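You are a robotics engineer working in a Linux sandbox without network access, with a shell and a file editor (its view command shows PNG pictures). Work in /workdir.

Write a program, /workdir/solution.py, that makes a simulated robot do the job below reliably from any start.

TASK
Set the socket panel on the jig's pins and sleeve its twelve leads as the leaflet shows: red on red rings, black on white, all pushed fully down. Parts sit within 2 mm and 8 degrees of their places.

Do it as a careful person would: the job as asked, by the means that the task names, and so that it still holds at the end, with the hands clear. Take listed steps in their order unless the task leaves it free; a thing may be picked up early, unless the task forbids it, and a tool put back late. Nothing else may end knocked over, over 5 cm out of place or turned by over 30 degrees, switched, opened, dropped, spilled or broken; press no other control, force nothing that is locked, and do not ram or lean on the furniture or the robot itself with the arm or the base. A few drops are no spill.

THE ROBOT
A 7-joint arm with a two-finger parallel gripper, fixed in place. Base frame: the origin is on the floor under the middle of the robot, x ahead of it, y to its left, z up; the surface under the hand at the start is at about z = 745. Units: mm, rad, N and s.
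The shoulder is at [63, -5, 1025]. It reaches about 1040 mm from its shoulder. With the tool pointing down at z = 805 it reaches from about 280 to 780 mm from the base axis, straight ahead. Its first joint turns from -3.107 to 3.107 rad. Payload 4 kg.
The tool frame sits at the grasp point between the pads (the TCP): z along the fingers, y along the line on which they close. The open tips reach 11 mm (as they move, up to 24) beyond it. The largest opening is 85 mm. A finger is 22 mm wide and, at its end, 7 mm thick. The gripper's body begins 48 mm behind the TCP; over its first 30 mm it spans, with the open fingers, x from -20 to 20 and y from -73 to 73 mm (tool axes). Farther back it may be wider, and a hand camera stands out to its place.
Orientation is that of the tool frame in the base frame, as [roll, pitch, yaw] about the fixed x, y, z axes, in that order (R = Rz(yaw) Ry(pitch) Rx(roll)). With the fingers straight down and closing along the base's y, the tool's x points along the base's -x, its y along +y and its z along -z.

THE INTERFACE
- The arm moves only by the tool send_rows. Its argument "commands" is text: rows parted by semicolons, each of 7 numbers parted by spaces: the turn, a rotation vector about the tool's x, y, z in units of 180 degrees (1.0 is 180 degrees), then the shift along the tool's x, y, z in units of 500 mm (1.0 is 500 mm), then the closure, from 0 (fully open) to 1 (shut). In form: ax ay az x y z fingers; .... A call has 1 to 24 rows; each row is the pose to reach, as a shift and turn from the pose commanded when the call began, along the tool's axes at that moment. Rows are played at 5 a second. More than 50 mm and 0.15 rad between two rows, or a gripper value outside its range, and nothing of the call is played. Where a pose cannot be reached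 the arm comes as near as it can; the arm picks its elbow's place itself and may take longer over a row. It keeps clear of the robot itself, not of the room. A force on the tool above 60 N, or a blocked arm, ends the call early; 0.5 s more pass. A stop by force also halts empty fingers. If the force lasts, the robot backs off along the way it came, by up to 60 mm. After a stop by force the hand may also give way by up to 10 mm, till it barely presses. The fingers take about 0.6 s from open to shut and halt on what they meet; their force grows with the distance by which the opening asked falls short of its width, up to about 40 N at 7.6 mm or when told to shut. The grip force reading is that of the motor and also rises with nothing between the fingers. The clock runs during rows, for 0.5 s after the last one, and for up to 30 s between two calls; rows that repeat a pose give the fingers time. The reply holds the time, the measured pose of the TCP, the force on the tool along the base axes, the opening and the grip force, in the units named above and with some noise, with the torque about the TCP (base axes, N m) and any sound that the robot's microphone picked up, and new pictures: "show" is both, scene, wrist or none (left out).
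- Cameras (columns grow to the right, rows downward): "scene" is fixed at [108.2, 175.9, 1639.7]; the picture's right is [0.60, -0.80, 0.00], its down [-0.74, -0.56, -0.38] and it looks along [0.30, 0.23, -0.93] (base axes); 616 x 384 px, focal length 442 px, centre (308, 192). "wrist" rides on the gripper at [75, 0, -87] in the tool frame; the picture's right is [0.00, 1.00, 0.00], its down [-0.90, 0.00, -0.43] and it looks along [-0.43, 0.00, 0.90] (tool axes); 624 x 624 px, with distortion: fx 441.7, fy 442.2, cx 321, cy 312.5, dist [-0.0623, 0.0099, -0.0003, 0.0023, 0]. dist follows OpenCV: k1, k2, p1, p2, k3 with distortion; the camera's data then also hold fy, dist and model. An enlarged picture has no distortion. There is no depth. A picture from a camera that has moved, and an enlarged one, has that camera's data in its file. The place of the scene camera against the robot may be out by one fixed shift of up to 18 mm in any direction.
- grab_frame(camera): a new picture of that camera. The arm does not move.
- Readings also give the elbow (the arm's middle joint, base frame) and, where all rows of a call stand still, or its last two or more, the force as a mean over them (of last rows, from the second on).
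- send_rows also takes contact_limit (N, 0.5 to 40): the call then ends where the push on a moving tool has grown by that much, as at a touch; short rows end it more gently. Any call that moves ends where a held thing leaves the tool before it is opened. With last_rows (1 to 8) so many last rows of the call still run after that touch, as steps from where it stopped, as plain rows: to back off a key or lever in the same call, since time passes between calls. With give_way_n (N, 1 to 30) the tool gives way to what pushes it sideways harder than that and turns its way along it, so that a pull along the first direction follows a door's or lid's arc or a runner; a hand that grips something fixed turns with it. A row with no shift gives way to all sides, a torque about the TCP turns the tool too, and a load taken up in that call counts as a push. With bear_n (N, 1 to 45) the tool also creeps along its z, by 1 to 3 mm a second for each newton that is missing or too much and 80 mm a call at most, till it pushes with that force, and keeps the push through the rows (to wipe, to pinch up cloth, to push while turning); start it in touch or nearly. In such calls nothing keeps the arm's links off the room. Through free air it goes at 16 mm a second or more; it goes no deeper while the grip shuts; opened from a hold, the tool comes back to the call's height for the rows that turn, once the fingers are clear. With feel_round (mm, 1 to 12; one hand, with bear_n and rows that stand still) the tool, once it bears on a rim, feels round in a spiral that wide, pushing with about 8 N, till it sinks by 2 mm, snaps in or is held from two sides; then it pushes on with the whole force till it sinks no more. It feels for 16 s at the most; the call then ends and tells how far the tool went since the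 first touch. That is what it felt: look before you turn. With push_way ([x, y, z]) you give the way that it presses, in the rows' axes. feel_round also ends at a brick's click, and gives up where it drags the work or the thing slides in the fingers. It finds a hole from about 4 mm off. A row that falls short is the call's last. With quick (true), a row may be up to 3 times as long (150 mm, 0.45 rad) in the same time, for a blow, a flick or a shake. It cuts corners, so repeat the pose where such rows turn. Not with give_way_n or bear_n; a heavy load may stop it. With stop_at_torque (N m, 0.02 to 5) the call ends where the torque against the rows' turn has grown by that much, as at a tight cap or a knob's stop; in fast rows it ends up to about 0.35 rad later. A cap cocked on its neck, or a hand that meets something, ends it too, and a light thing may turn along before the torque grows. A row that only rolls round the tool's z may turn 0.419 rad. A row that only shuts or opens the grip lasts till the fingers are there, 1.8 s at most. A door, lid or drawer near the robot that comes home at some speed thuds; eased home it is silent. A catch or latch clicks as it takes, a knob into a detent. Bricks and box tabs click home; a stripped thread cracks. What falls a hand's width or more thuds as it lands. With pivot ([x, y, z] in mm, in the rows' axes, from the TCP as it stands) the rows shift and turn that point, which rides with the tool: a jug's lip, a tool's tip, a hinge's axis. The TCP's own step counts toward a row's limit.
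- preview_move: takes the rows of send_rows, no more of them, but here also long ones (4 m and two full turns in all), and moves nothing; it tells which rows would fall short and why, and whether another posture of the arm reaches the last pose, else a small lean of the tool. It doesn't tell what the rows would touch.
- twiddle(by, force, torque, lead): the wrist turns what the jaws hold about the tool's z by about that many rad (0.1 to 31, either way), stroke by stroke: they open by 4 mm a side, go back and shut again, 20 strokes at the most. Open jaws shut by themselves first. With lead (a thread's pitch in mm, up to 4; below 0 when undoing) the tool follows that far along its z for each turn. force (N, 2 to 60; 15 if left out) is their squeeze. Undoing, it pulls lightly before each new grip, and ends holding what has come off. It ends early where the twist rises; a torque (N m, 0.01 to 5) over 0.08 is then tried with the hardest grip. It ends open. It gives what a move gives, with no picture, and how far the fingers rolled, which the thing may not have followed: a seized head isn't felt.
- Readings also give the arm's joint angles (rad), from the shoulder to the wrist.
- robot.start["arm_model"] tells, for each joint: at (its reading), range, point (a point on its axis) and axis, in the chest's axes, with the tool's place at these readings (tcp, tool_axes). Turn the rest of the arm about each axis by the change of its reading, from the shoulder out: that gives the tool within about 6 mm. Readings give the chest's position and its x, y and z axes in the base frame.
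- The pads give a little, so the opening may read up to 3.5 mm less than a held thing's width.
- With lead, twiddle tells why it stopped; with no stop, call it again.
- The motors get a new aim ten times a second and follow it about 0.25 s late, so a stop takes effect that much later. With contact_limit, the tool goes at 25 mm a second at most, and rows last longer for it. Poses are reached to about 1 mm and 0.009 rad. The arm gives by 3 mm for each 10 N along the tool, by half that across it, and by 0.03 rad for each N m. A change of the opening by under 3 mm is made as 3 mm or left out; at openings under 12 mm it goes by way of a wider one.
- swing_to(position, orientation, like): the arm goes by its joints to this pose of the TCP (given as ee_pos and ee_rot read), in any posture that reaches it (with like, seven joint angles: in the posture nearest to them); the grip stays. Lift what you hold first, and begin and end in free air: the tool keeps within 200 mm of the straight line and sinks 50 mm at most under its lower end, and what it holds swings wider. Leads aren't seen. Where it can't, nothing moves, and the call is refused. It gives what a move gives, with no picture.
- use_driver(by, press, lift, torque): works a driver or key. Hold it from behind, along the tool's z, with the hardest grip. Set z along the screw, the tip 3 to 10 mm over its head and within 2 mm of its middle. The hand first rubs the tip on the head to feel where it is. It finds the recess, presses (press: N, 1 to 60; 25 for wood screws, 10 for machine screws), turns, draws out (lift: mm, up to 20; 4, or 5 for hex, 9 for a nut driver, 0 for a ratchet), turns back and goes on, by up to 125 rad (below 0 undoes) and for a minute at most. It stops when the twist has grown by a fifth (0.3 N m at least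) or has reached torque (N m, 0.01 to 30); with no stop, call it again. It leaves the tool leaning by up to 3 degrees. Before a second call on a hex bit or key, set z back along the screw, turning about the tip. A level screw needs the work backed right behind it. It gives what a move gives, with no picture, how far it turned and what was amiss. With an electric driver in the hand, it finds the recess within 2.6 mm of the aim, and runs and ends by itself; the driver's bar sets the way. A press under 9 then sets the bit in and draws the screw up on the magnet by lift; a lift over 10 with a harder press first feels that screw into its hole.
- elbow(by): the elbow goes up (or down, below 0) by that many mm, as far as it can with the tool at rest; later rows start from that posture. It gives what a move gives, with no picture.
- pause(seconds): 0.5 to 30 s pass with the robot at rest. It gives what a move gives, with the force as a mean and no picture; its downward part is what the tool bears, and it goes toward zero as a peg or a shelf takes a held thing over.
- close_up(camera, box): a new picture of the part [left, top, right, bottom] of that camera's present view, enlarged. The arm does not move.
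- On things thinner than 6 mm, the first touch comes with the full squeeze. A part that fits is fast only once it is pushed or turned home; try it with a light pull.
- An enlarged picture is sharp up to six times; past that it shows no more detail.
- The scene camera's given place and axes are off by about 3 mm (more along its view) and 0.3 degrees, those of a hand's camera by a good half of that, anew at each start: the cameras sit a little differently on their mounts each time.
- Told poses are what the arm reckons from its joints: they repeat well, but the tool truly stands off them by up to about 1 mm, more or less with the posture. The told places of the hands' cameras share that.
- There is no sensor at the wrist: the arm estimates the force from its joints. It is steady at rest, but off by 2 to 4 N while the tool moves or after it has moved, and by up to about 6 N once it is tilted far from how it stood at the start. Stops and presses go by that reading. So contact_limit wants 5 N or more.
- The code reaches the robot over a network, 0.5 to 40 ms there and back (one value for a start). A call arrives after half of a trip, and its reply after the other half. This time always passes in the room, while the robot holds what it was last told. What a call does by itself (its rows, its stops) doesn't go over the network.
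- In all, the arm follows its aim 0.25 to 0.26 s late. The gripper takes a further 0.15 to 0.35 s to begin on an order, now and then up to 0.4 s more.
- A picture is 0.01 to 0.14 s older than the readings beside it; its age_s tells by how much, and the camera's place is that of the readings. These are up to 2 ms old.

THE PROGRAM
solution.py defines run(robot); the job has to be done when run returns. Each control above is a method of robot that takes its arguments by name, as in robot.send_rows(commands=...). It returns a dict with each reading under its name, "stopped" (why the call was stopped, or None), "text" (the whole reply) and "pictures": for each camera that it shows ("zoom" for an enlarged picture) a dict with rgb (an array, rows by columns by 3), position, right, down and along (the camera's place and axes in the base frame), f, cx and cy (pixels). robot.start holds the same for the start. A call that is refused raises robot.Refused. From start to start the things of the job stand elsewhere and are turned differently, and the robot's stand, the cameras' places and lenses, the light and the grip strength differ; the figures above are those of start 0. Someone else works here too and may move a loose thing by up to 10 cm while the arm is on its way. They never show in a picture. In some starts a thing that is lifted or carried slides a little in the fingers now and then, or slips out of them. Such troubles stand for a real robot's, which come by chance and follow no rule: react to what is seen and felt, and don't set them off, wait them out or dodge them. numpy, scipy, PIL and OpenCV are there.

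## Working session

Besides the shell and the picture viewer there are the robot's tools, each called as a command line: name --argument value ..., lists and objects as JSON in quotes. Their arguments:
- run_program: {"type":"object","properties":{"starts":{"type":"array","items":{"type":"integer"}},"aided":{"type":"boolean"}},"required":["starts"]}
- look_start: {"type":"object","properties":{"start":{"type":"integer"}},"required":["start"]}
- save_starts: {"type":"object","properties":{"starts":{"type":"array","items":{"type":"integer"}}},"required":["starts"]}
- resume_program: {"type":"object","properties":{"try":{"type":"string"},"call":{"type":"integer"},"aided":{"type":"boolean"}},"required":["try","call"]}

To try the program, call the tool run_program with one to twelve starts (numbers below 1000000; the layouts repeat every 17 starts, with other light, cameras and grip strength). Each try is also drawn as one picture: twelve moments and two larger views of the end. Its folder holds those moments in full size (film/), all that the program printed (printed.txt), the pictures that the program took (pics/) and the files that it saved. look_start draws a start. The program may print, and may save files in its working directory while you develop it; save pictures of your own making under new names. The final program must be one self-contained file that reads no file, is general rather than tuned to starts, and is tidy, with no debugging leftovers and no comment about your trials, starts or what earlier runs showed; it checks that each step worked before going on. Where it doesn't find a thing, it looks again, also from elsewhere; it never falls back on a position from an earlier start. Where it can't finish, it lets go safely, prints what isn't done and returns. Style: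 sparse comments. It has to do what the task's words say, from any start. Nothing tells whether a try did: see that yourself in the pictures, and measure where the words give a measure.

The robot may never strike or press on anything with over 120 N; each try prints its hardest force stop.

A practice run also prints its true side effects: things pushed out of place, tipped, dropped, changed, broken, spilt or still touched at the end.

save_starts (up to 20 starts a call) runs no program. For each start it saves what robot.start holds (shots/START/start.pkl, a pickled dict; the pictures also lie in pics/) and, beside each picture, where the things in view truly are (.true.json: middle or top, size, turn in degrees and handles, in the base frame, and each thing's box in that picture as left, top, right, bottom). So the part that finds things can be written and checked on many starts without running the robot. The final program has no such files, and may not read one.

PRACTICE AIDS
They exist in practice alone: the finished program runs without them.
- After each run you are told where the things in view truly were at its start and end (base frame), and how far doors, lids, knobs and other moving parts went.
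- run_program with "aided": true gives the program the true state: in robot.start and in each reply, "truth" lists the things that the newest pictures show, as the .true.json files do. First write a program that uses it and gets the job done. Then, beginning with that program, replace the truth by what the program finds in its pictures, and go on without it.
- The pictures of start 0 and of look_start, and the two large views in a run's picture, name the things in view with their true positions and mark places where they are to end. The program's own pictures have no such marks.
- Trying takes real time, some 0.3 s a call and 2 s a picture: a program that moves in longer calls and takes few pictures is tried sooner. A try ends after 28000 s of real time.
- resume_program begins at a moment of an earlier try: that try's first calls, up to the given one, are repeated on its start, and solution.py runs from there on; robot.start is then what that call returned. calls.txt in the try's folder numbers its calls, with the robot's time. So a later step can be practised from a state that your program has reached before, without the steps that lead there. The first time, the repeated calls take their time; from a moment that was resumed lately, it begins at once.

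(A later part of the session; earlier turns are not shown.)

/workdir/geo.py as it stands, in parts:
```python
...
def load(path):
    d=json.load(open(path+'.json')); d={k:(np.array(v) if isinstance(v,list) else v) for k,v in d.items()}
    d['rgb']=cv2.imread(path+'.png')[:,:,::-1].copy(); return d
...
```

View /workdir/v/a.png

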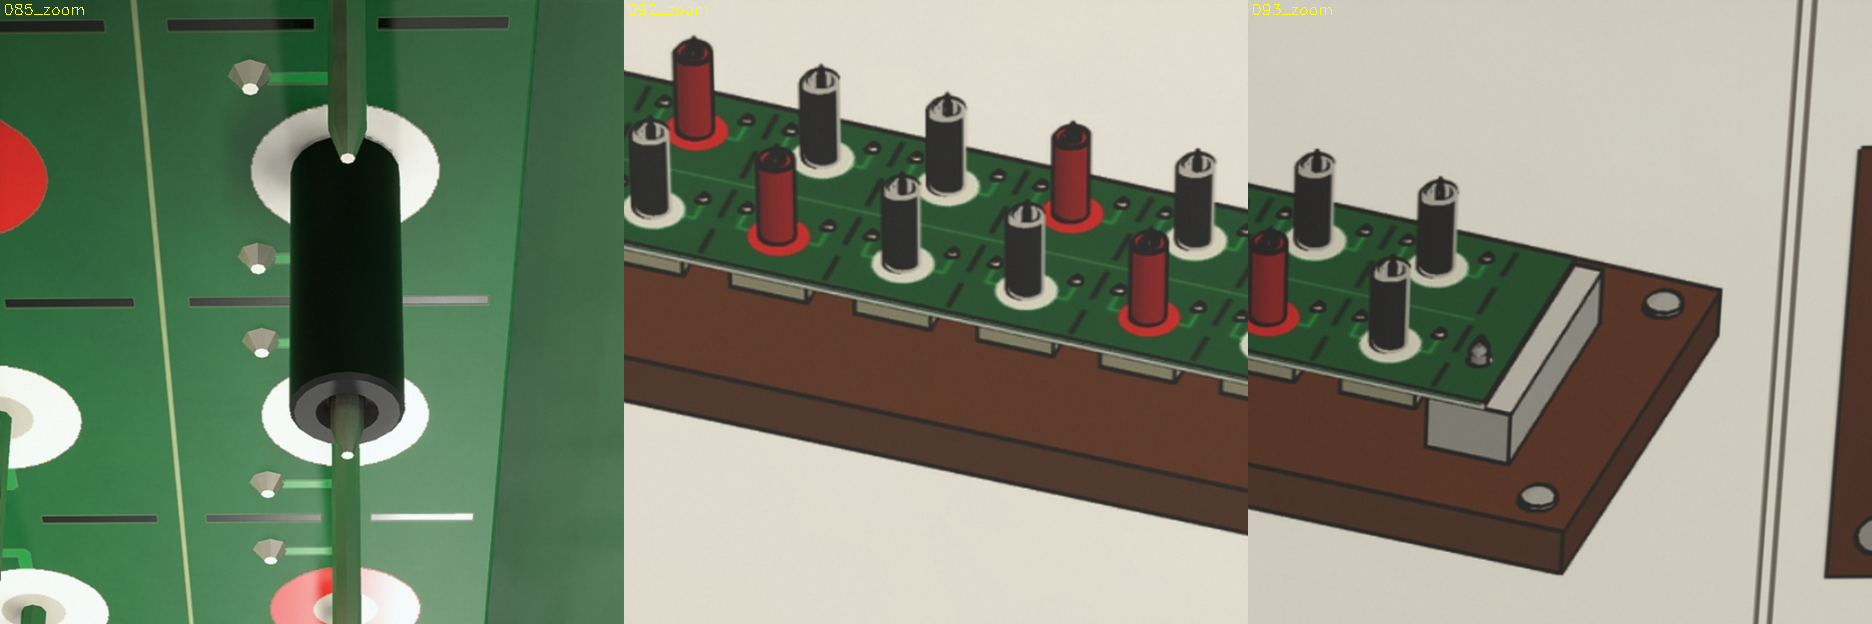

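```bash
cd /workdir; ls; cat kin.py; cat exp/base.py; cat geo.py; cat mont.py; ls exp runs
```

```text
exp
geo.py
kin.py
lib0.py
mont.py
pics
runs
shots
solution.py
start0
v
import numpy as np
from scipy.spatial.transform import Rotation as Rot
def skew(a): return np.array([[0,-a[2],a[1]],[a[2],0,-a[0]],[-a[1],a[0],0.]])
class Kin:
    def __init__(s,start):
        m=start['arm_model']; o=np.array(start['chest position']); C=np.array(start['chest axes']).T
        s.at=np.array(m['at']); s.lo,s.hi=np.array(m['range']).T
        s.pt=o+np.array(m['point'])@C.T; ax=np.array(m['axis'])@C.T; s.ax=ax/np.linalg.norm(ax,axis=1,keepdims=True)
        s.tcp=o+C@m['tcp']; s.R0=Rot.from_matrix(C@np.array(m['tool_axes']).T).as_matrix()
        s.K=[skew(a) for a in s.ax]; s.K2=[k@k for k in s.K]
    def fk(s,q):
        R=np.eye(3);t=np.zeros(3);P=[];Ax=[]
        for i in range(7):
            P.append(R@s.pt[i]+t);Ax.append(R@s.ax[i]); d=q[i]-s.at[i]
            R=R@(np.eye(3)+np.sin(d)*s.K[i]+(1-np.cos(d))*s.K2[i]); t=P[-1]-R@s.pt[i]
        return R@s.tcp+t,R@s.R0,np.array(P),np.array(Ax)
    def postures(s,p,R,n=37):
        """Joint angles that reach a pose, over the elbow's swivel and both wrist folds."""
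        S=np.r_[s.pt[0,:2],s.pt[1,2]]
        l1=np.linalg.norm(s.pt[3]-s.pt[1]); l2=np.linalg.norm(s.pt[5]-s.pt[3]); l3=np.linalg.norm(s.tcp-s.pt[5])
        W=p-l3*R[:,2]-S; d=np.linalg.norm(W); c=(d*d-l1*l1-l2*l2)/(2*l1*l2)
        if abs(c)>=1: return np.zeros((0,7))
        q4=np.arccos(c); u=W/d; a=(d*d+l1*l1-l2*l2)/(2*d); h=np.sqrt(l1*l1-a*a)
        side=np.cross([0,0,1.],u); side/=np.linalg.norm(side); up=np.cross(u,side)
        psi=np.linspace(-1.2,1.2,n)[:,None]
        E=a*u+h*(np.cos(psi)*up+np.sin(psi)*side)
        z=E/l1; y=np.cross(z,W-E); y/=np.linalg.norm(y,axis=1,keepdims=True)
        M=np.stack([np.cross(y,z),y,z],axis=2)
        A=Rot.from_matrix(M).as_euler('ZYZ')
        M=M@Rot.from_rotvec([0,q4,0]).as_matrix()
        B=Rot.from_matrix(M.transpose(0,2,1)@R@np.diag([-1.,-1,1])).as_euler('ZYZ')
        q=np.c_[A[:,0],A[:,1],-A[:,2],np.full(n,q4),-B[:,0],B[:,1],-B[:,2]]
        q=np.r_[q,q*[1,1,1,1,1,-1,1]+[0,0,0,0,np.pi,0,np.pi]]
        return (q+np.pi)%(2*np.pi)-np.pi
    def posture(s,p,R,q0=None,margin=0.12):
        q=s.postures(p,R)
        room=np.minimum(q-s.lo,s.hi-q).min(axis=1) if len(q) else np.zeros(0)
        q,room=q[room>margin],room[room>margin]
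        if not len(q): return None
        cost=1.0*np.abs(q[:,2])+8*np.maximum(0,0.5-room)+2*(q[:,5]<0)+4*np.maximum(0,0.35-np.abs(q[:,5]))
        if q0 is not None: cost=cost+0.3*np.abs(q-q0).sum(axis=1)
        return q[np.argmin(cost)]
import numpy as np, cv2, pickle
from scipy.spatial.transform import Rotation as Rot
rad=np.radians
def down(yaw, tilt=0.0):
    x=np.array([np.cos(yaw),np.sin(yaw),0.]); z=np.array([0,0,-1.]); y=np.cross(z,x)
    return np.c_[x,y,z]@Rot.from_rotvec([0,tilt,0]).as_matrix()
class A:
    def __init__(s,robot):
        s.robot=robot; s.take(robot.start); s.g=0.; s.log=[]; s.cp=s.p.copy(); s.cR=s.R.copy(); s.kin=Kin(robot.start)
    def take(s,r):
        if 'ee_pos' in r:
            s.r=r; s.p=np.array(r['ee_pos']); s.R=Rot.from_euler('xyz',r['ee_rot']).as_matrix()
        return r
    def say(s,t=''):
        r=s.r; print(t,r['time'],r['ee_pos'],r['ee_rot'],'F',r['force'],'w',r['width'],r['grip_force'],r['stopped'])
    def sw(s,p,R,**k):
        s.cp=np.array(p,float); s.cR=R
        return s.take(s.robot.swing_to(position=[float(v) for v in p],orientation=[float(v) for v in Rot.from_matrix(R).as_euler('xyz')],**k))
    def swk(s,p,R):
        q=s.kin.posture(np.array(p,float),R,np.array(s.r['joint angles'])); r=s.sw(p,R,like=[float(v) for v in q])
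        print('swing',np.round(q,2),np.round(np.array(r['joint angles'])-q,2),r['stopped'],s.err()); return r
    def go(s,p=None,R=None,g=None,step=40,hold=0,**k):
        p=s.cp if p is None else np.array(p,float); R=s.cR if R is None else R
        if g is not None: s.g=g
        d=s.cR.T@(p-s.cp); w=Rot.from_matrix(s.cR.T@R).as_rotvec()
        n=max(1,int(np.ceil(np.linalg.norm(d)/step)),int(np.ceil(np.linalg.norm(w)/0.14)))
        rows=[np.r_[w*min(1,(i+1)/n)/np.pi,d*min(1,(i+1)/n)/500,s.g] for i in range(n+hold)]
        r=s.take(s.robot.send_rows(commands='; '.join(' '.join('%.6f'%v for v in r) for r in rows),**k))
        if r['stopped'] and np.linalg.norm(d)>0:
            t=(s.p-s.cp)@(p-s.cp)/(d@d); s.cp=s.cp+t*(p-s.cp); s.cR=s.cR@Rot.from_rotvec(w*t).as_matrix()
        else: s.cp=p; s.cR=R
        return r
    def err(s): return np.round(s.p-s.cp,2),np.round(np.degrees(Rot.from_matrix(s.R@s.cR.T).as_rotvec()),2)
    def pic(s,name=''):
        q=s.robot.grab_frame(camera='wrist')['pictures']['wrist']; s.log.append((name,q,s.p,s.R,s.r['width'])); return q
    def zoom(s,box,name='',camera='wrist'):
        q=s.robot.close_up(camera=camera,box=[int(v) for v in box])['pictures']['zoom']; s.log.append((name,q,s.p,s.R,s.r['width'])); return q
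    def cam(s):
        C=s.p+s.R@np.array([75,0,-87.]); M=s.R@np.array([[0,1,0],[-0.9035,0,-0.4286],[-0.4286,0,0.9035]]).T
        return C,M
    def zoom_at(s,P,half,name=''):
        C,M=s.cam(); v=M.T@(np.array(P)-C); u=np.array([321,312.5])+442*v[:2]/v[2]
        u=np.clip(u,half,624-half)
        return s.zoom([u[0]-half,u[1]-half,u[0]+half,u[1]+half],name)
    def view(s,P,dist,yaw,tilt,off=0.):
        R=down(yaw,tilt); ax=R@Rot.from_rotvec([0,off,0]).as_matrix()@np.array([-0.4286,0,0.9035])
        p=np.array(P)-ax*dist-R@np.array([75,0,-87.])
        s.go(p,R); return p
    def save(s): pickle.dump(s.log,open('log.pkl','wb'))
import numpy as np, cv2, json
def load(path):
    d=json.load(open(path+'.json')); d={k:(np.array(v) if isinstance(v,list) else v) for k,v in d.items()}
    d['rgb']=cv2.imread(path+'.png')[:,:,::-1].copy(); return d
def ray(q,u):
    u=np.array(u,float).reshape(-1,2)
    K=np.array([[q['f'],0,q['cx']],[0,q.get('fy',q['f']),q['cy']],[0,0,1]])
    n=cv2.undistortPoints(u.reshape(-1,1,2),K,np.array(q.get('dist',np.zeros(5)))).reshape(-1,2)
    d=n[:,:1]*q['right']+n[:,1:]*q['down']+q['along']
    return d/np.linalg.norm(d,axis=1,keepdims=True)
def tri(obs):
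    A=np.zeros((3,3));b=np.zeros(3)
    for q,u in obs:
        d=ray(q,u)[0];M=np.eye(3)-np.outer(d,d);A+=M;b+=M@q['position']
    X=np.linalg.solve(A,b)
    return X,[round(float(np.linalg.norm(np.cross(X-q['position'],ray(q,u)[0]))),2) for q,u in obs]
def onz(q,u,z):
    d=ray(q,u); return q['position']+d*((z-q['position'][2])/d[:,2:])
import sys,cv2,numpy as np
def mont(ims,n):
    h=max(i.shape[0] for i in ims); w=max(i.shape[1] for i in ims)
    ims=[cv2.copyMakeBorder(i,0,h-i.shape[0],0,w-i.shape[1],cv2.BORDER_CONSTANT) for i in ims]
    while len(ims)%n: ims.append(np.zeros_like(ims[0]))
    return np.vstack([np.hstack(ims[i:i+n]) for i in range(0,len(ims),n)])
if __name__=='__main__':
    out,n,sc=sys.argv[1],int(sys.argv[2]),float(sys.argv[3])
    ims=[]
    for f in sys.argv[4:]:
        m=cv2.imread(f)
        if sc!=1: m=cv2.resize(m,None,fx=sc,fy=sc,interpolation=cv2.INTER_AREA if sc<1 else cv2.INTER_CUBIC)
        cv2.putText(m,f.split('/')[-1][:-4],(3,14),0,0.5,(0,255,255),1); ims.append(m)
    cv2.imwrite(out,mont(ims,n))
exp:
base.py
e1.py
e2.py
e3.py
e4.py
e5.py
e6.py
e7.py
e8.py
k0.py

runs:
002_start1
003_start0
004_start0
005_start0
006_start0
007_start0
008_start0
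009_start16
010_start16
011_start0
012_start0
013_start0
014_start0
015_start0
016_start0
```

View /workdir/start0/pics/000_scene.png

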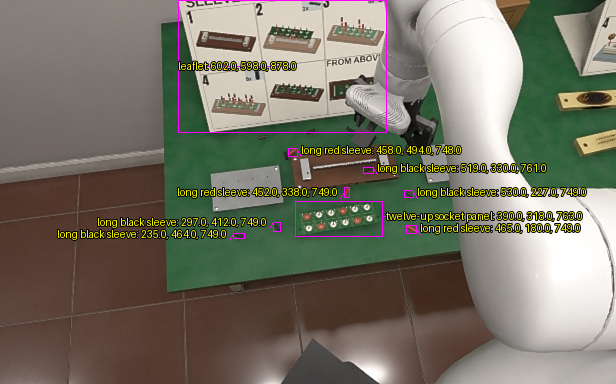

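View /workdir/start0/pics/000_wrist.png

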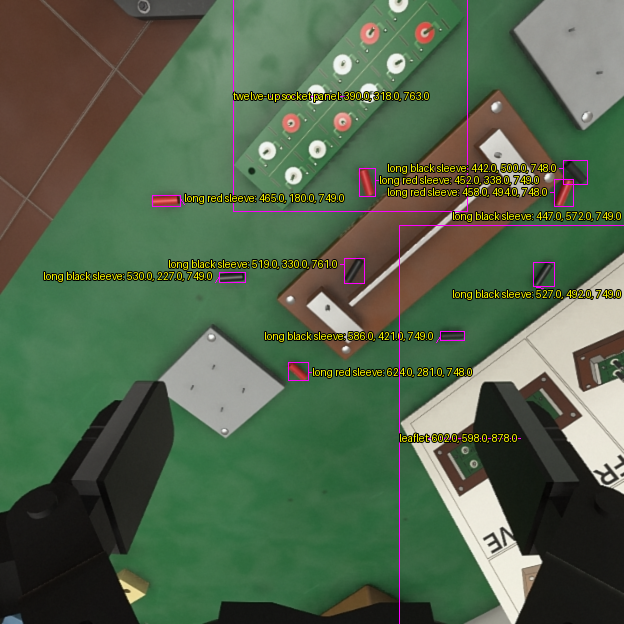

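```bash
cd /workdir; ls v; ls runs/004_start0/pics runs/008_start0/pics runs/012_start0/pics | head -150; cat exp/e6.py exp/e7.py exp/e8.py; cat shots/0/pics/*wrist*.true.json | head -c 2500
```

```text
a.png
b.png
c.png
s1.png
s2.png
w1.png
w2.png
w3.png
runs/004_start0/pics:
000_scene.json
000_scene.png
000_wrist.json
000_wrist.png
004_zoom.json
004_zoom.png
006_zoom.json
006_zoom.png
008_zoom.json
008_zoom.png
011_wrist.json
011_wrist.png
012_zoom.json
012_zoom.png
013_zoom.json
013_zoom.png
015_wrist.json
015_wrist.png
016_zoom.json
016_zoom.png
019_wrist.json
019_wrist.png
020_zoom.json
020_zoom.png
021_zoom.json
021_zoom.png
023_wrist.json
023_wrist.png
024_zoom.json
024_zoom.png
025_zoom.json
025_zoom.png
026_zoom.json
026_zoom.png
029_wrist.json
029_wrist.png
030_zoom.json
030_zoom.png
032_zoom.json
032_zoom.png
036_zoom.json
036_zoom.png
038_zoom.json
038_zoom.png

runs/008_start0/pics:
000_scene.json
000_scene.png
000_wrist.json
000_wrist.png
004_wrist.json
004_wrist.png
009_zoom.json
009_zoom.png
011_zoom.json
011_zoom.png
015_wrist.json
015_wrist.png
016_zoom.json
016_zoom.png
026_wrist.json
026_wrist.png
031_zoom.json
031_zoom.png
033_zoom.json
033_zoom.png
037_wrist.json
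037_wrist.png
038_zoom.json
038_zoom.png

runs/012_start0/pics:
039_zoom.json
039_zoom.png
046_zoom.json
046_zoom.png
048_zoom.json
048_zoom.png
050_zoom.json
050_zoom.png
051_wrist.json
051_wrist.png
055_zoom.json
055_zoom.png
def run(robot):
    a=A(robot)
    # start 0: plate edge through (637.6,145.7)-(575.95,207.2), top 755; probe finger back and finger side
    M=np.array([606.8,176.4]); n=np.array([-.7063,-.7079])
    R=down(rad(-45)); a.swk([M[0],M[1],850],R); a.go(g=0.9,hold=2)
    for d in (9,11,13,15,17,19,21):
        P=M+n*d; a.go([P[0],P[1],786]); a.go([P[0],P[1],765],step=2,contact_limit=6); print('back',d,round((a.p[:2]-M)@n-a.r['width']/2,1),'tip z',round(a.p[2]-23.8,1)); a.go(a.cp+[0,0,18])
    R=down(rad(45)); a.go([M[0],M[1],800],R)
    for d in (8,10,12,14):
        P=M+n*d; a.go([P[0],P[1],786]); a.go([P[0],P[1],765],step=2,contact_limit=6); print('side',d,round((a.p[:2]-M)@n,1),'tip z',round(a.p[2]-23.8,1)); a.go(a.cp+[0,0,18])
    # jig block end (top 770) beside the base: outer face through (411.8,428.1)-(446.4,463)
    M=np.array([429.1,445.5])-np.array([.709,.705])*-10; n=np.array([-.709,.705]); 
    R=down(rad(45)); a.go([500,300,850]);a.go([M[0],M[1],850],R)
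    for d in (12,14,16,18,20,22):
        P=M+n*d; a.go([P[0],P[1],800]); a.go([P[0],P[1],765],step=2,contact_limit=6); print('block',d,round((a.p[:2]-M)@n-a.r['width']/2,1),'tip z',round(a.p[2]-23.8,1)); a.go([P[0],P[1],800])
def run(robot):
    a=A(robot); a.g=1; a.p=np.array([375.8,314.3,813.3]); a.R=down(rad(-45),rad(60)); a.r=dict(width=7.2)
    a.cp=np.array([390.3,300.1,802])-a.R@[0,0,23.8]; a.cR=a.R
    T=a.p+[-2,0,-17.9]
    Z=lambda n:a.zoom_at(a.p+a.R@[0,0,26],52,n)
    a.go(T+[0,0,3],step=5); a.say('above'); print(a.p-T); Z('above')
    for dz in (1,-1,-3,-5,-7):
        a.go(T+[0,0,dz],step=1,contact_limit=8); a.say(dz); print(a.p-T)
    Z('in')
    a.go(g=0.86,hold=3); a.say('open'); Z('open')
    a.go(a.cp+[0,0,15]); a.say('up'); Z('up'); a.pic()
    a.go(a.cp+[0,0,40]); R=down(rad(-45),rad(-20)); P=np.array([390.3,300.1,770.]); a.view(P,190,rad(-70),rad(-20),off=rad(10)); a.zoom_at(P,60)
def run(robot):
    a=A(robot); a.g=1
    P=np.array([389.9,298.4,770.]); e=np.array([np.cos(rad(-44)),np.sin(rad(-44)),0]); n=np.array([-e[1],e[0],0]); C=np.array([390,317.6,0])
    R=down(rad(-44)); a.go([P[0],P[1],850]); a.go([P[0],P[1],850],R,hold=2)
    # collar on a bare lead
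    Q=P+e*26
    a.go(g=0.85,hold=2); a.go([Q[0],Q[1],800],step=10); a.go(g=1-3/85,hold=4); a.say(); a.go([Q[0],Q[1],775],step=2,contact_limit=5); print('collar',a.p[2]-23.8,a.r['width']); a.go(g=0.85,hold=2); a.go([Q[0],Q[1],830]); a.go(g=1,hold=3)
    Q=P+e*12.6
    a.go([Q[0],Q[1],830]); a.go([Q[0],Q[1],803],step=5); a.say()
    for z in range(800,770,-3):
        r=a.go([Q[0],Q[1],z],hold=2); print(z,round(a.p[2]-23.8,1),round((a.p-P)@e,1),r['force'],r['width'],r['stopped'],[l for l in r['text'].split('\n') if 'sound' in l or 'hear' in l or 'click' in l])
        if r['force'][2]>46: break
    a.go([Q[0],Q[1],850]); a.view(P,170,rad(-45),rad(-35),off=rad(10)); a.zoom_at(P,52); a.go(a.cp+[0,0,60])
    a.kin=Kin(pickle.loads(K0))
    a.go([P[0],P[1],950],g=0); a.swk([470,470,900],down(rad(45),rad(70))); a.pic(); a.zoom_at([555,555,810],52); a.zoom_at([590,520,810],52)
{"time_s": 0.0, "things": [{"name": "twelve-up socket panel", "centre": [390.0, 318.0, 763.0], "size": [180.0, 50.0, 35.0], "yaw": -44.0, "tilt": 0, "foot_top_z": [745.0, 780.0], "box": [233, -20, 467, 211]}, {"name": "long black sleeve", "centre": [447.0, 572.0, 749.0], "size": [7.0, 7.0, 20.0], "yaw": 55.0, "tilt": 90, "foot_top_z": [745.0, 752.0], "box": [648, 181, 655, 193]}, {"name": "long black sleeve", "centre": [442.0, 500.0, 748.0], "size": [7.0, 7.0, 20.0], "yaw": 141.0, "tilt": 90, "foot_top_z": [744.0, 753.0], "box": [563, 160, 587, 184]}, {"name": "long black sleeve", "centre": [586.0, 421.0, 749.0], "size": [7.0, 7.0, 20.0], "yaw": -177.0, "tilt": 90, "foot_top_z": [745.0, 752.0], "box": [440, 331, 464, 340]}, {"name": "long black sleeve", "centre": [530.0, 227.0, 749.0], "size": [7.0, 7.0, 20.0], "yaw": -176.0, "tilt": 90, "foot_top_z": [745.0, 752.0], "box": [219, 272, 245, 282]}, {"name":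 "long black sleeve", "centre": [297.0, 412.0, 749.0], "size": [7.0, 7.0, 20.0], "yaw": 163.0, "tilt": 90, "foot_top_z": [745.0, 752.0]}, {"name": "long black sleeve", "centre": [235.0, 464.0, 749.0], "size": [7.0, 7.0, 20.0], "yaw": 23.0, "tilt": 90, "foot_top_z": [745.0, 752.0]}, {"name": "long black sleeve", "centre": [527.0, 492.0, 749.0], "size": [7.0, 7.0, 20.0], "yaw": 68.0, "tilt": 90, "foot_top_z": [745.0, 752.0], "box": [533, 262, 554, 286]}, {"name": "long black sleeve", "centre": [519.0, 330.0, 761.0], "size": [7.0, 7.0, 20.0], "yaw": -120.0, "tilt": 90, "foot_top_z": [757.0, 764.0], "box": [344, 258, 364, 283]}, {"name": "long red sleeve", "centre": [458.0, 494.0, 748.0], "size": [7.0, 7.0, 20.0], "yaw": 78.0, "tilt": 90, "foot_top_z": [744.0, 753.0], "box": [554, 179, 573, 206]}, {"name": "long red sleeve", "centre": [624.0, 281.0, 748.0], "size": [7.0, 7.0, 20.0], "yaw": -48.0, "tilt": 90, "foot_top_z": [744.0, 753.0], "box": [288, 362, 308, 380]}, {"name": "long red sleeve", "centre": [465.0, 180.0, 749.0], "size": [7.0, 7.0, 20.0], "yaw": -177.0, "tilt": 90, "foot_top_z": [745.0, 752.0], "box": [152, 195, 180, 206]}, {"name": "long red sleeve", "centre": [452.0, 338.0, 749.0], "size": [7.0, 7.0, 20.0], "yaw": 109.0, "tilt": 90, "foot_top_z": [745.0, 752.0], "box": [359, 168, 375, 196]}, {"name": "leaflet", "centre": [602.0, 598.0, 878.0], "size": [420.0, 193.0, 265.0], "yaw": -45.0, "tilt": 0, "foot_top_z": [745.0, 1010.0], "box": [399, 225, 656, 646]}]}
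```

```bash
cd /workdir; python mont.py v/a.png 3 0.8 runs/008_start0/pics/031_zoom.png runs/008_start0/pics/037_wrist.png runs/008_start0/pics/038_zoom.png runs/012_start0/pics/039_zoom.png runs/012_start0/pics/046_zoom.png runs/012_start0/pics/048_zoom.png; python mont.py v/b.png 4 0.6 runs/004_start0/pics/0{11_wrist,12_zoom,13_zoom,15_wrist,16_zoom,19_wrist,20_zoom,21_zoom,23_wrist,24_zoom,25_zoom,29_wrist}.png; cat exp/e4.py exp/e5.py
```

```text
TIP=23.8
def pick(a,S,head,t,along):
    R=down(head,rad(t)); s=np.sign(t)
    corner=np.array([-11*s,0,TIP]); fwd=s*np.array([np.cos(head),np.sin(head),0])
    p=np.array([S[0],S[1],745.])-fwd*along-R@corner
    a.swk(p+[0,0,150],R); a.go(p+[0,0,8],g=0.8); a.say('over'); a.pic('over')
    a.go(p-[0,0,3],step=1.5,contact_limit=5); a.say('touch'); print((a.p+a.R@corner))
    a.go(a.cp+[0,0,0.7]); a.go(g=1,hold=3); a.say('shut'); print((a.p+a.R@corner))
    a.zoom_at(a.p+a.R@[0,0,26],52,'shut')
    a.go(a.cp+[0,0,150]); a.say('up'); a.zoom_at(a.p+a.R@[0,0,26],52,'up')
    return p
def run(robot):
    a=A(robot)
    for S,head,t,al in (((465,180),rad(273),50,5),((530,227),rad(274),-30,5),((235,464),rad(293),50,5)):
        p=pick(a,S,head,t,al); R=a.cR
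        R2=down(rad(-45),rad(t-90*np.sign(t)))
        q=np.array([390.3,300.1,802])-R2@[0,0,TIP]
        a.swk(q+[0,0,100],R2)
        a.go(q); a.say('hover'); a.pic('hover'); a.zoom_at(a.p+a.R@[0,0,26],52,'hover')
        a.go(a.cp+[0,0,100]); a.swk(p+[0,0,150],R); a.go(p+[0,0,1.5]); a.go(g=0.8,hold=2); a.go(p+[0,0,150])
    a.save()
def run(robot):
    a=A(robot)
    sc=robot.start['pictures']['scene']
    def zs(P,h):
        v=np.array([sc['right'],sc['down'],sc['along']])@(P-sc['position']); u=np.array([sc['cx'],sc['cy']])+sc['f']*v[:2]/v[2]
        a.zoom([max(0,u[0]-1.6*h),max(0,u[1]-h),u[0]+1.6*h,u[1]+h],'scene','scene')
    al=sc['along']; P=sc['position']+al*620+sc['right']*150+sc['down']*20; print(P)
    al=(P-sc['position'])/np.linalg.norm(P-sc['position']); z=sc['down']-al*(sc['down']@al); z/=np.linalg.norm(z); x=np.cross(z,al)
    for nm,R in (('side',np.c_[x,np.cross(z,x),z]),('front',np.c_[al,np.cross(z,al),z])):
        R=Rot.from_matrix(R).as_matrix(); p=P+R[:,2]*70
        a.swk(p,R); a.go(g=0.8,hold=3); zs(P,85); zs(p,40); 
    a.save()
```

View /workdir/v/a.png

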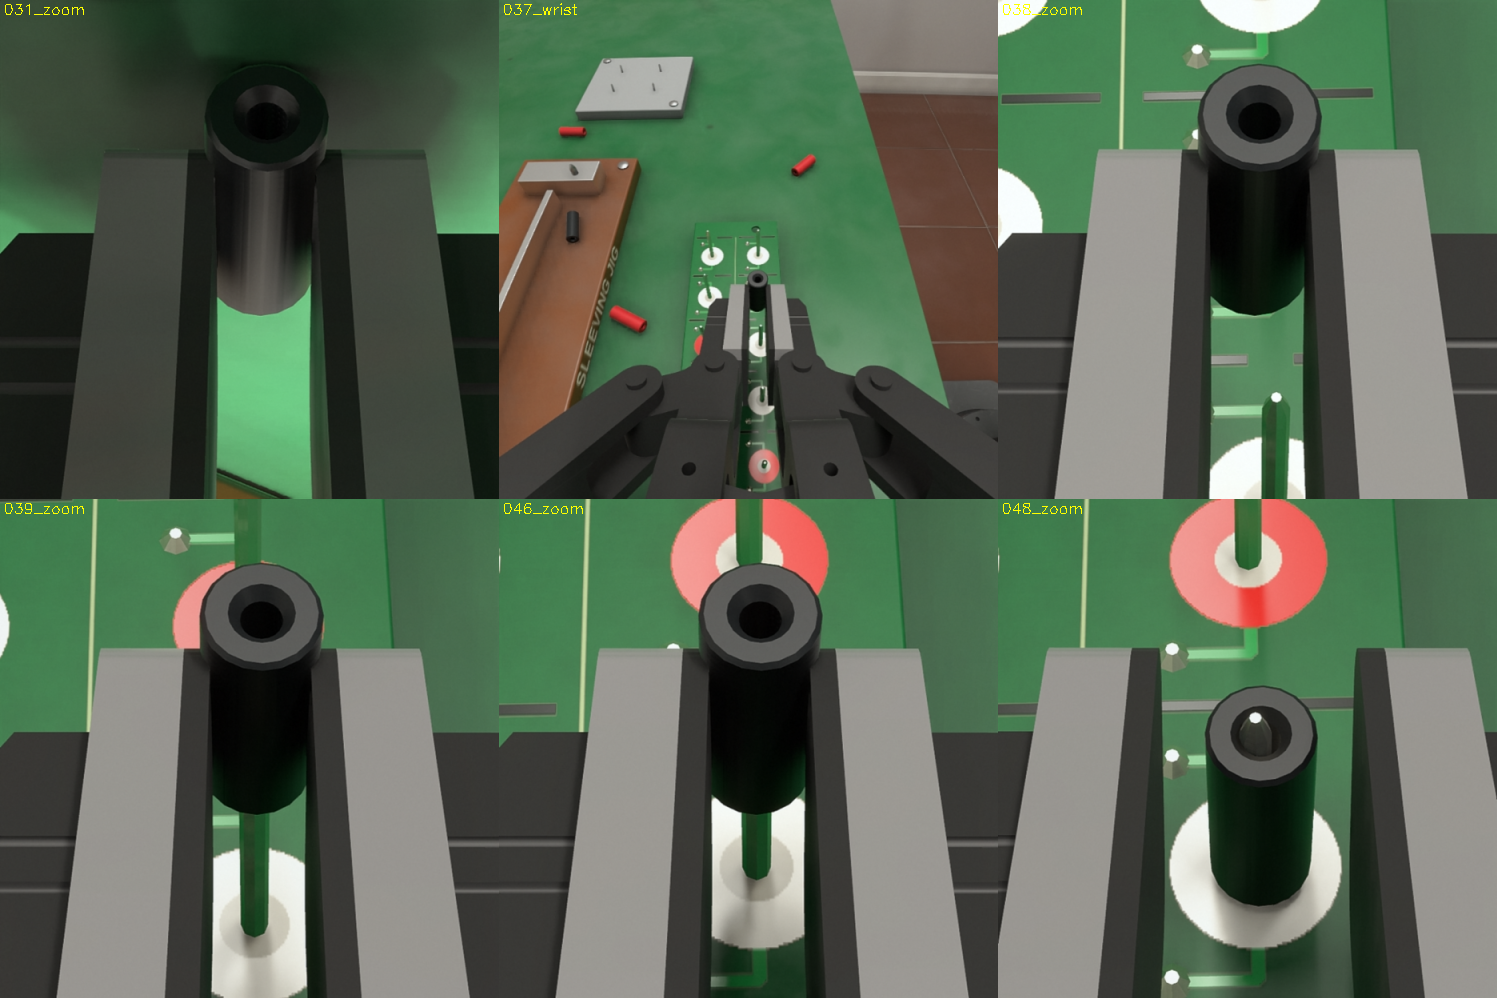

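View /workdir/v/b.png

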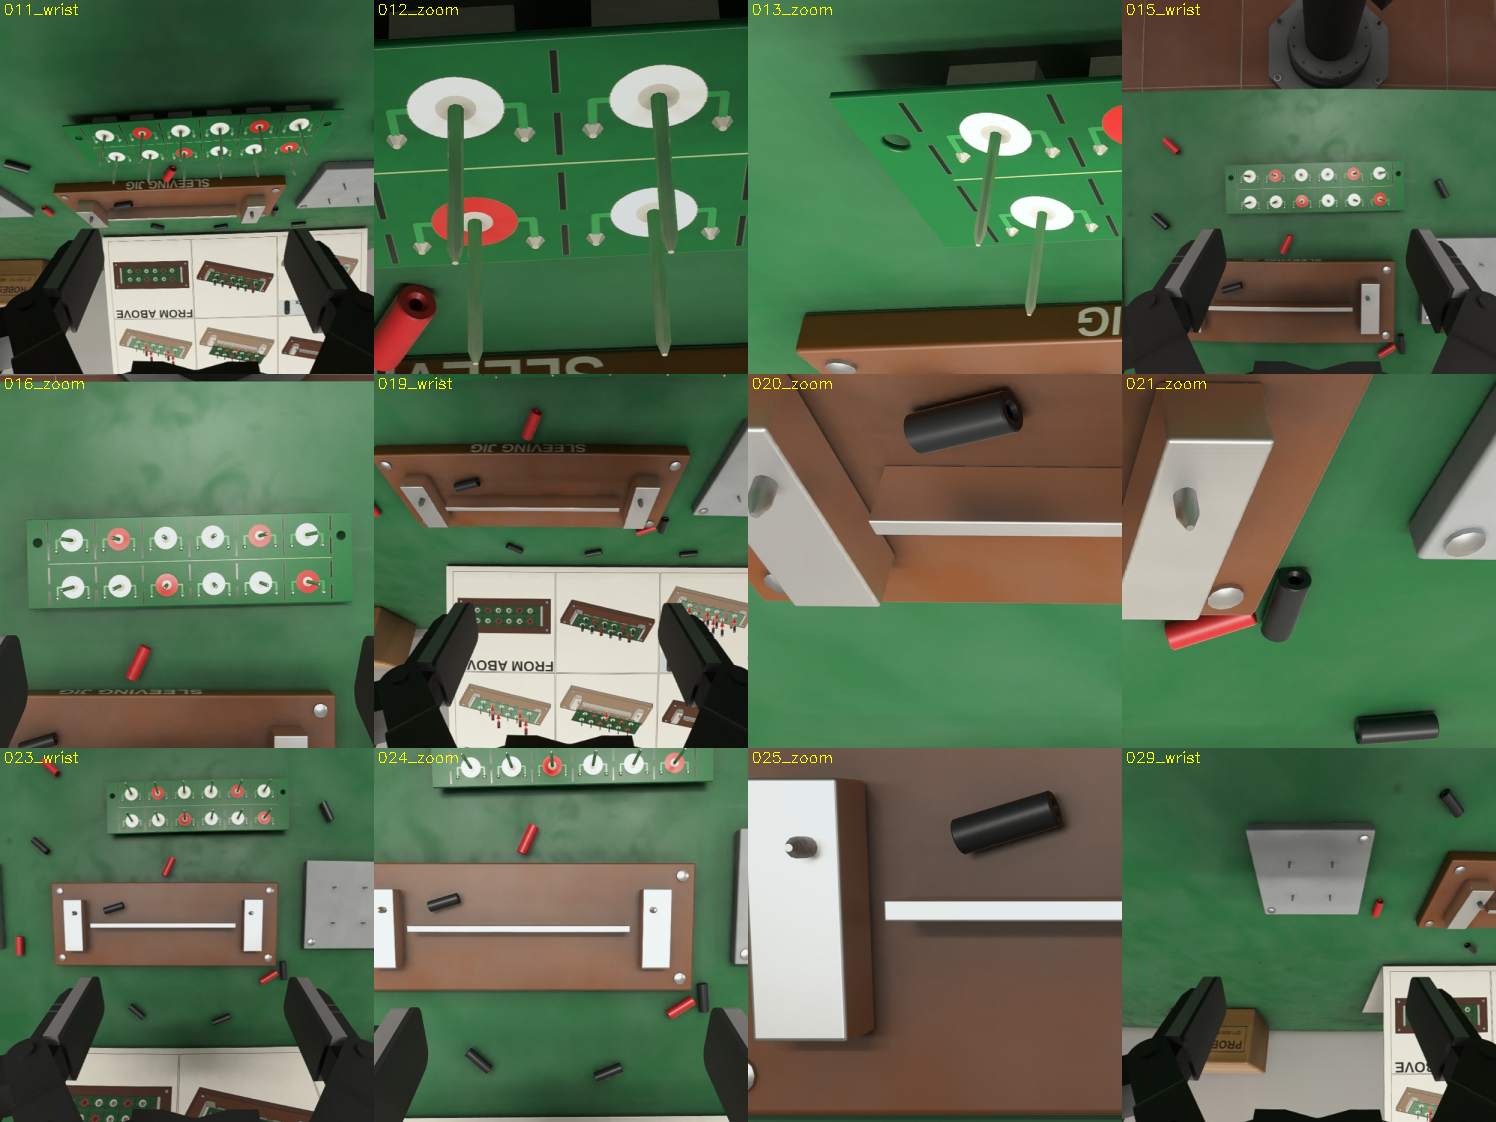

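```bash
cd /workdir; python mont.py v/a.png 5 0.5 $(for i in $(seq 0 16); do ls shots/$i/pics/*wrist.png; done); python - <<'E'
import pickle,numpy as np
for i in range(17):
    s=pickle.load(open(f'shots/{i}/start.pkl','rb')); print(i,s['ee_pos'],s['ee_rot'],s['chest position'],np.round(s['pictures']['scene']['position']))
E
```

```text
0 [473.1, 303.0, 1009.4] [3.14, -0.002, -3.141] [-0.0, -0.1, 1024.8] [ 108.  176. 1640.]
1 [263.8, 376.6, 1043.5] [-3.141, 0.0, -3.14] [-0.0, 0.0, 1024.8] [ 285.  156. 1704.]
2 [462.8, 285.8, 1056.6] [-3.141, 0.0, 3.141] [0.0, -0.1, 1024.8] [ 120.  310. 1759.]
3 [449.4, 97.0, 1039.6] [-3.142, 0.0, -3.14] [0.2, 0.2, 1024.8] [-345.  380. 1437.]
4 [484.8, 129.5, 1051.5] [-3.14, 0.0, -3.14] [0.1, 0.1, 1024.7] [-360.  410. 1422.]
5 [424.5, 176.8, 1036.1] [-3.142, 0.0, -3.141] [0.1, -0.0, 1024.8] [ 162.  173. 1696.]
6 [289.1, 357.8, 1083.8] [3.142, 0.0, -3.141] [-0.0, -0.0, 1024.8] [ 154.  553. 1709.]
7 [380.0, 262.7, 1019.5] [3.141, 0.0, -3.141] [0.1, 0.2, 1024.7] [-265.  469. 1348.]
8 [186.7, 378.9, 1070.5] [3.142, 0.0, 3.142] [0.1, 0.1, 1024.9] [ 282.   95. 1771.]
9 [470.1, 144.3, 1034.1] [-3.141, 0.0, 3.141] [-0.2, 0.2, 1024.6] [-459.  540. 1356.]
10 [176.8, 424.4, 1083.2] [-3.141, 0.0, -3.141] [0.0, -0.1, 1024.7] [ 355.  139. 1691.]
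11 [459.3, -11.6, 1070.7] [-3.138, 0.0, 3.14] [0.0, 0.0, 1024.8] [ 478.   50. 1720.]
12 [421.0, 278.0, 1011.6] [-3.142, 0.0, -3.142] [0.0, -0.0, 1024.8] [-220.  517. 1475.]
13 [372.7, 269.1, 997.6] [3.141, 0.0, 3.141] [-0.1, -0.0, 1024.8] [ 488. -374. 1489.]
14 [452.8, 300.7, 1052.0] [3.141, 0.002, -3.14] [0.1, 0.1, 1024.7] [ 112.  466. 1694.]
15 [530.3, -118.9, 992.1] [3.142, 0.0, 3.142] [-0.1, -0.0, 1024.8] [ -73.  628. 1433.]
16 [196.2, 466.6, 1023.2] [3.14, 0.002, 3.14] [0.1, 0.2, 1024.6] [ 388. -379. 1243.]
```

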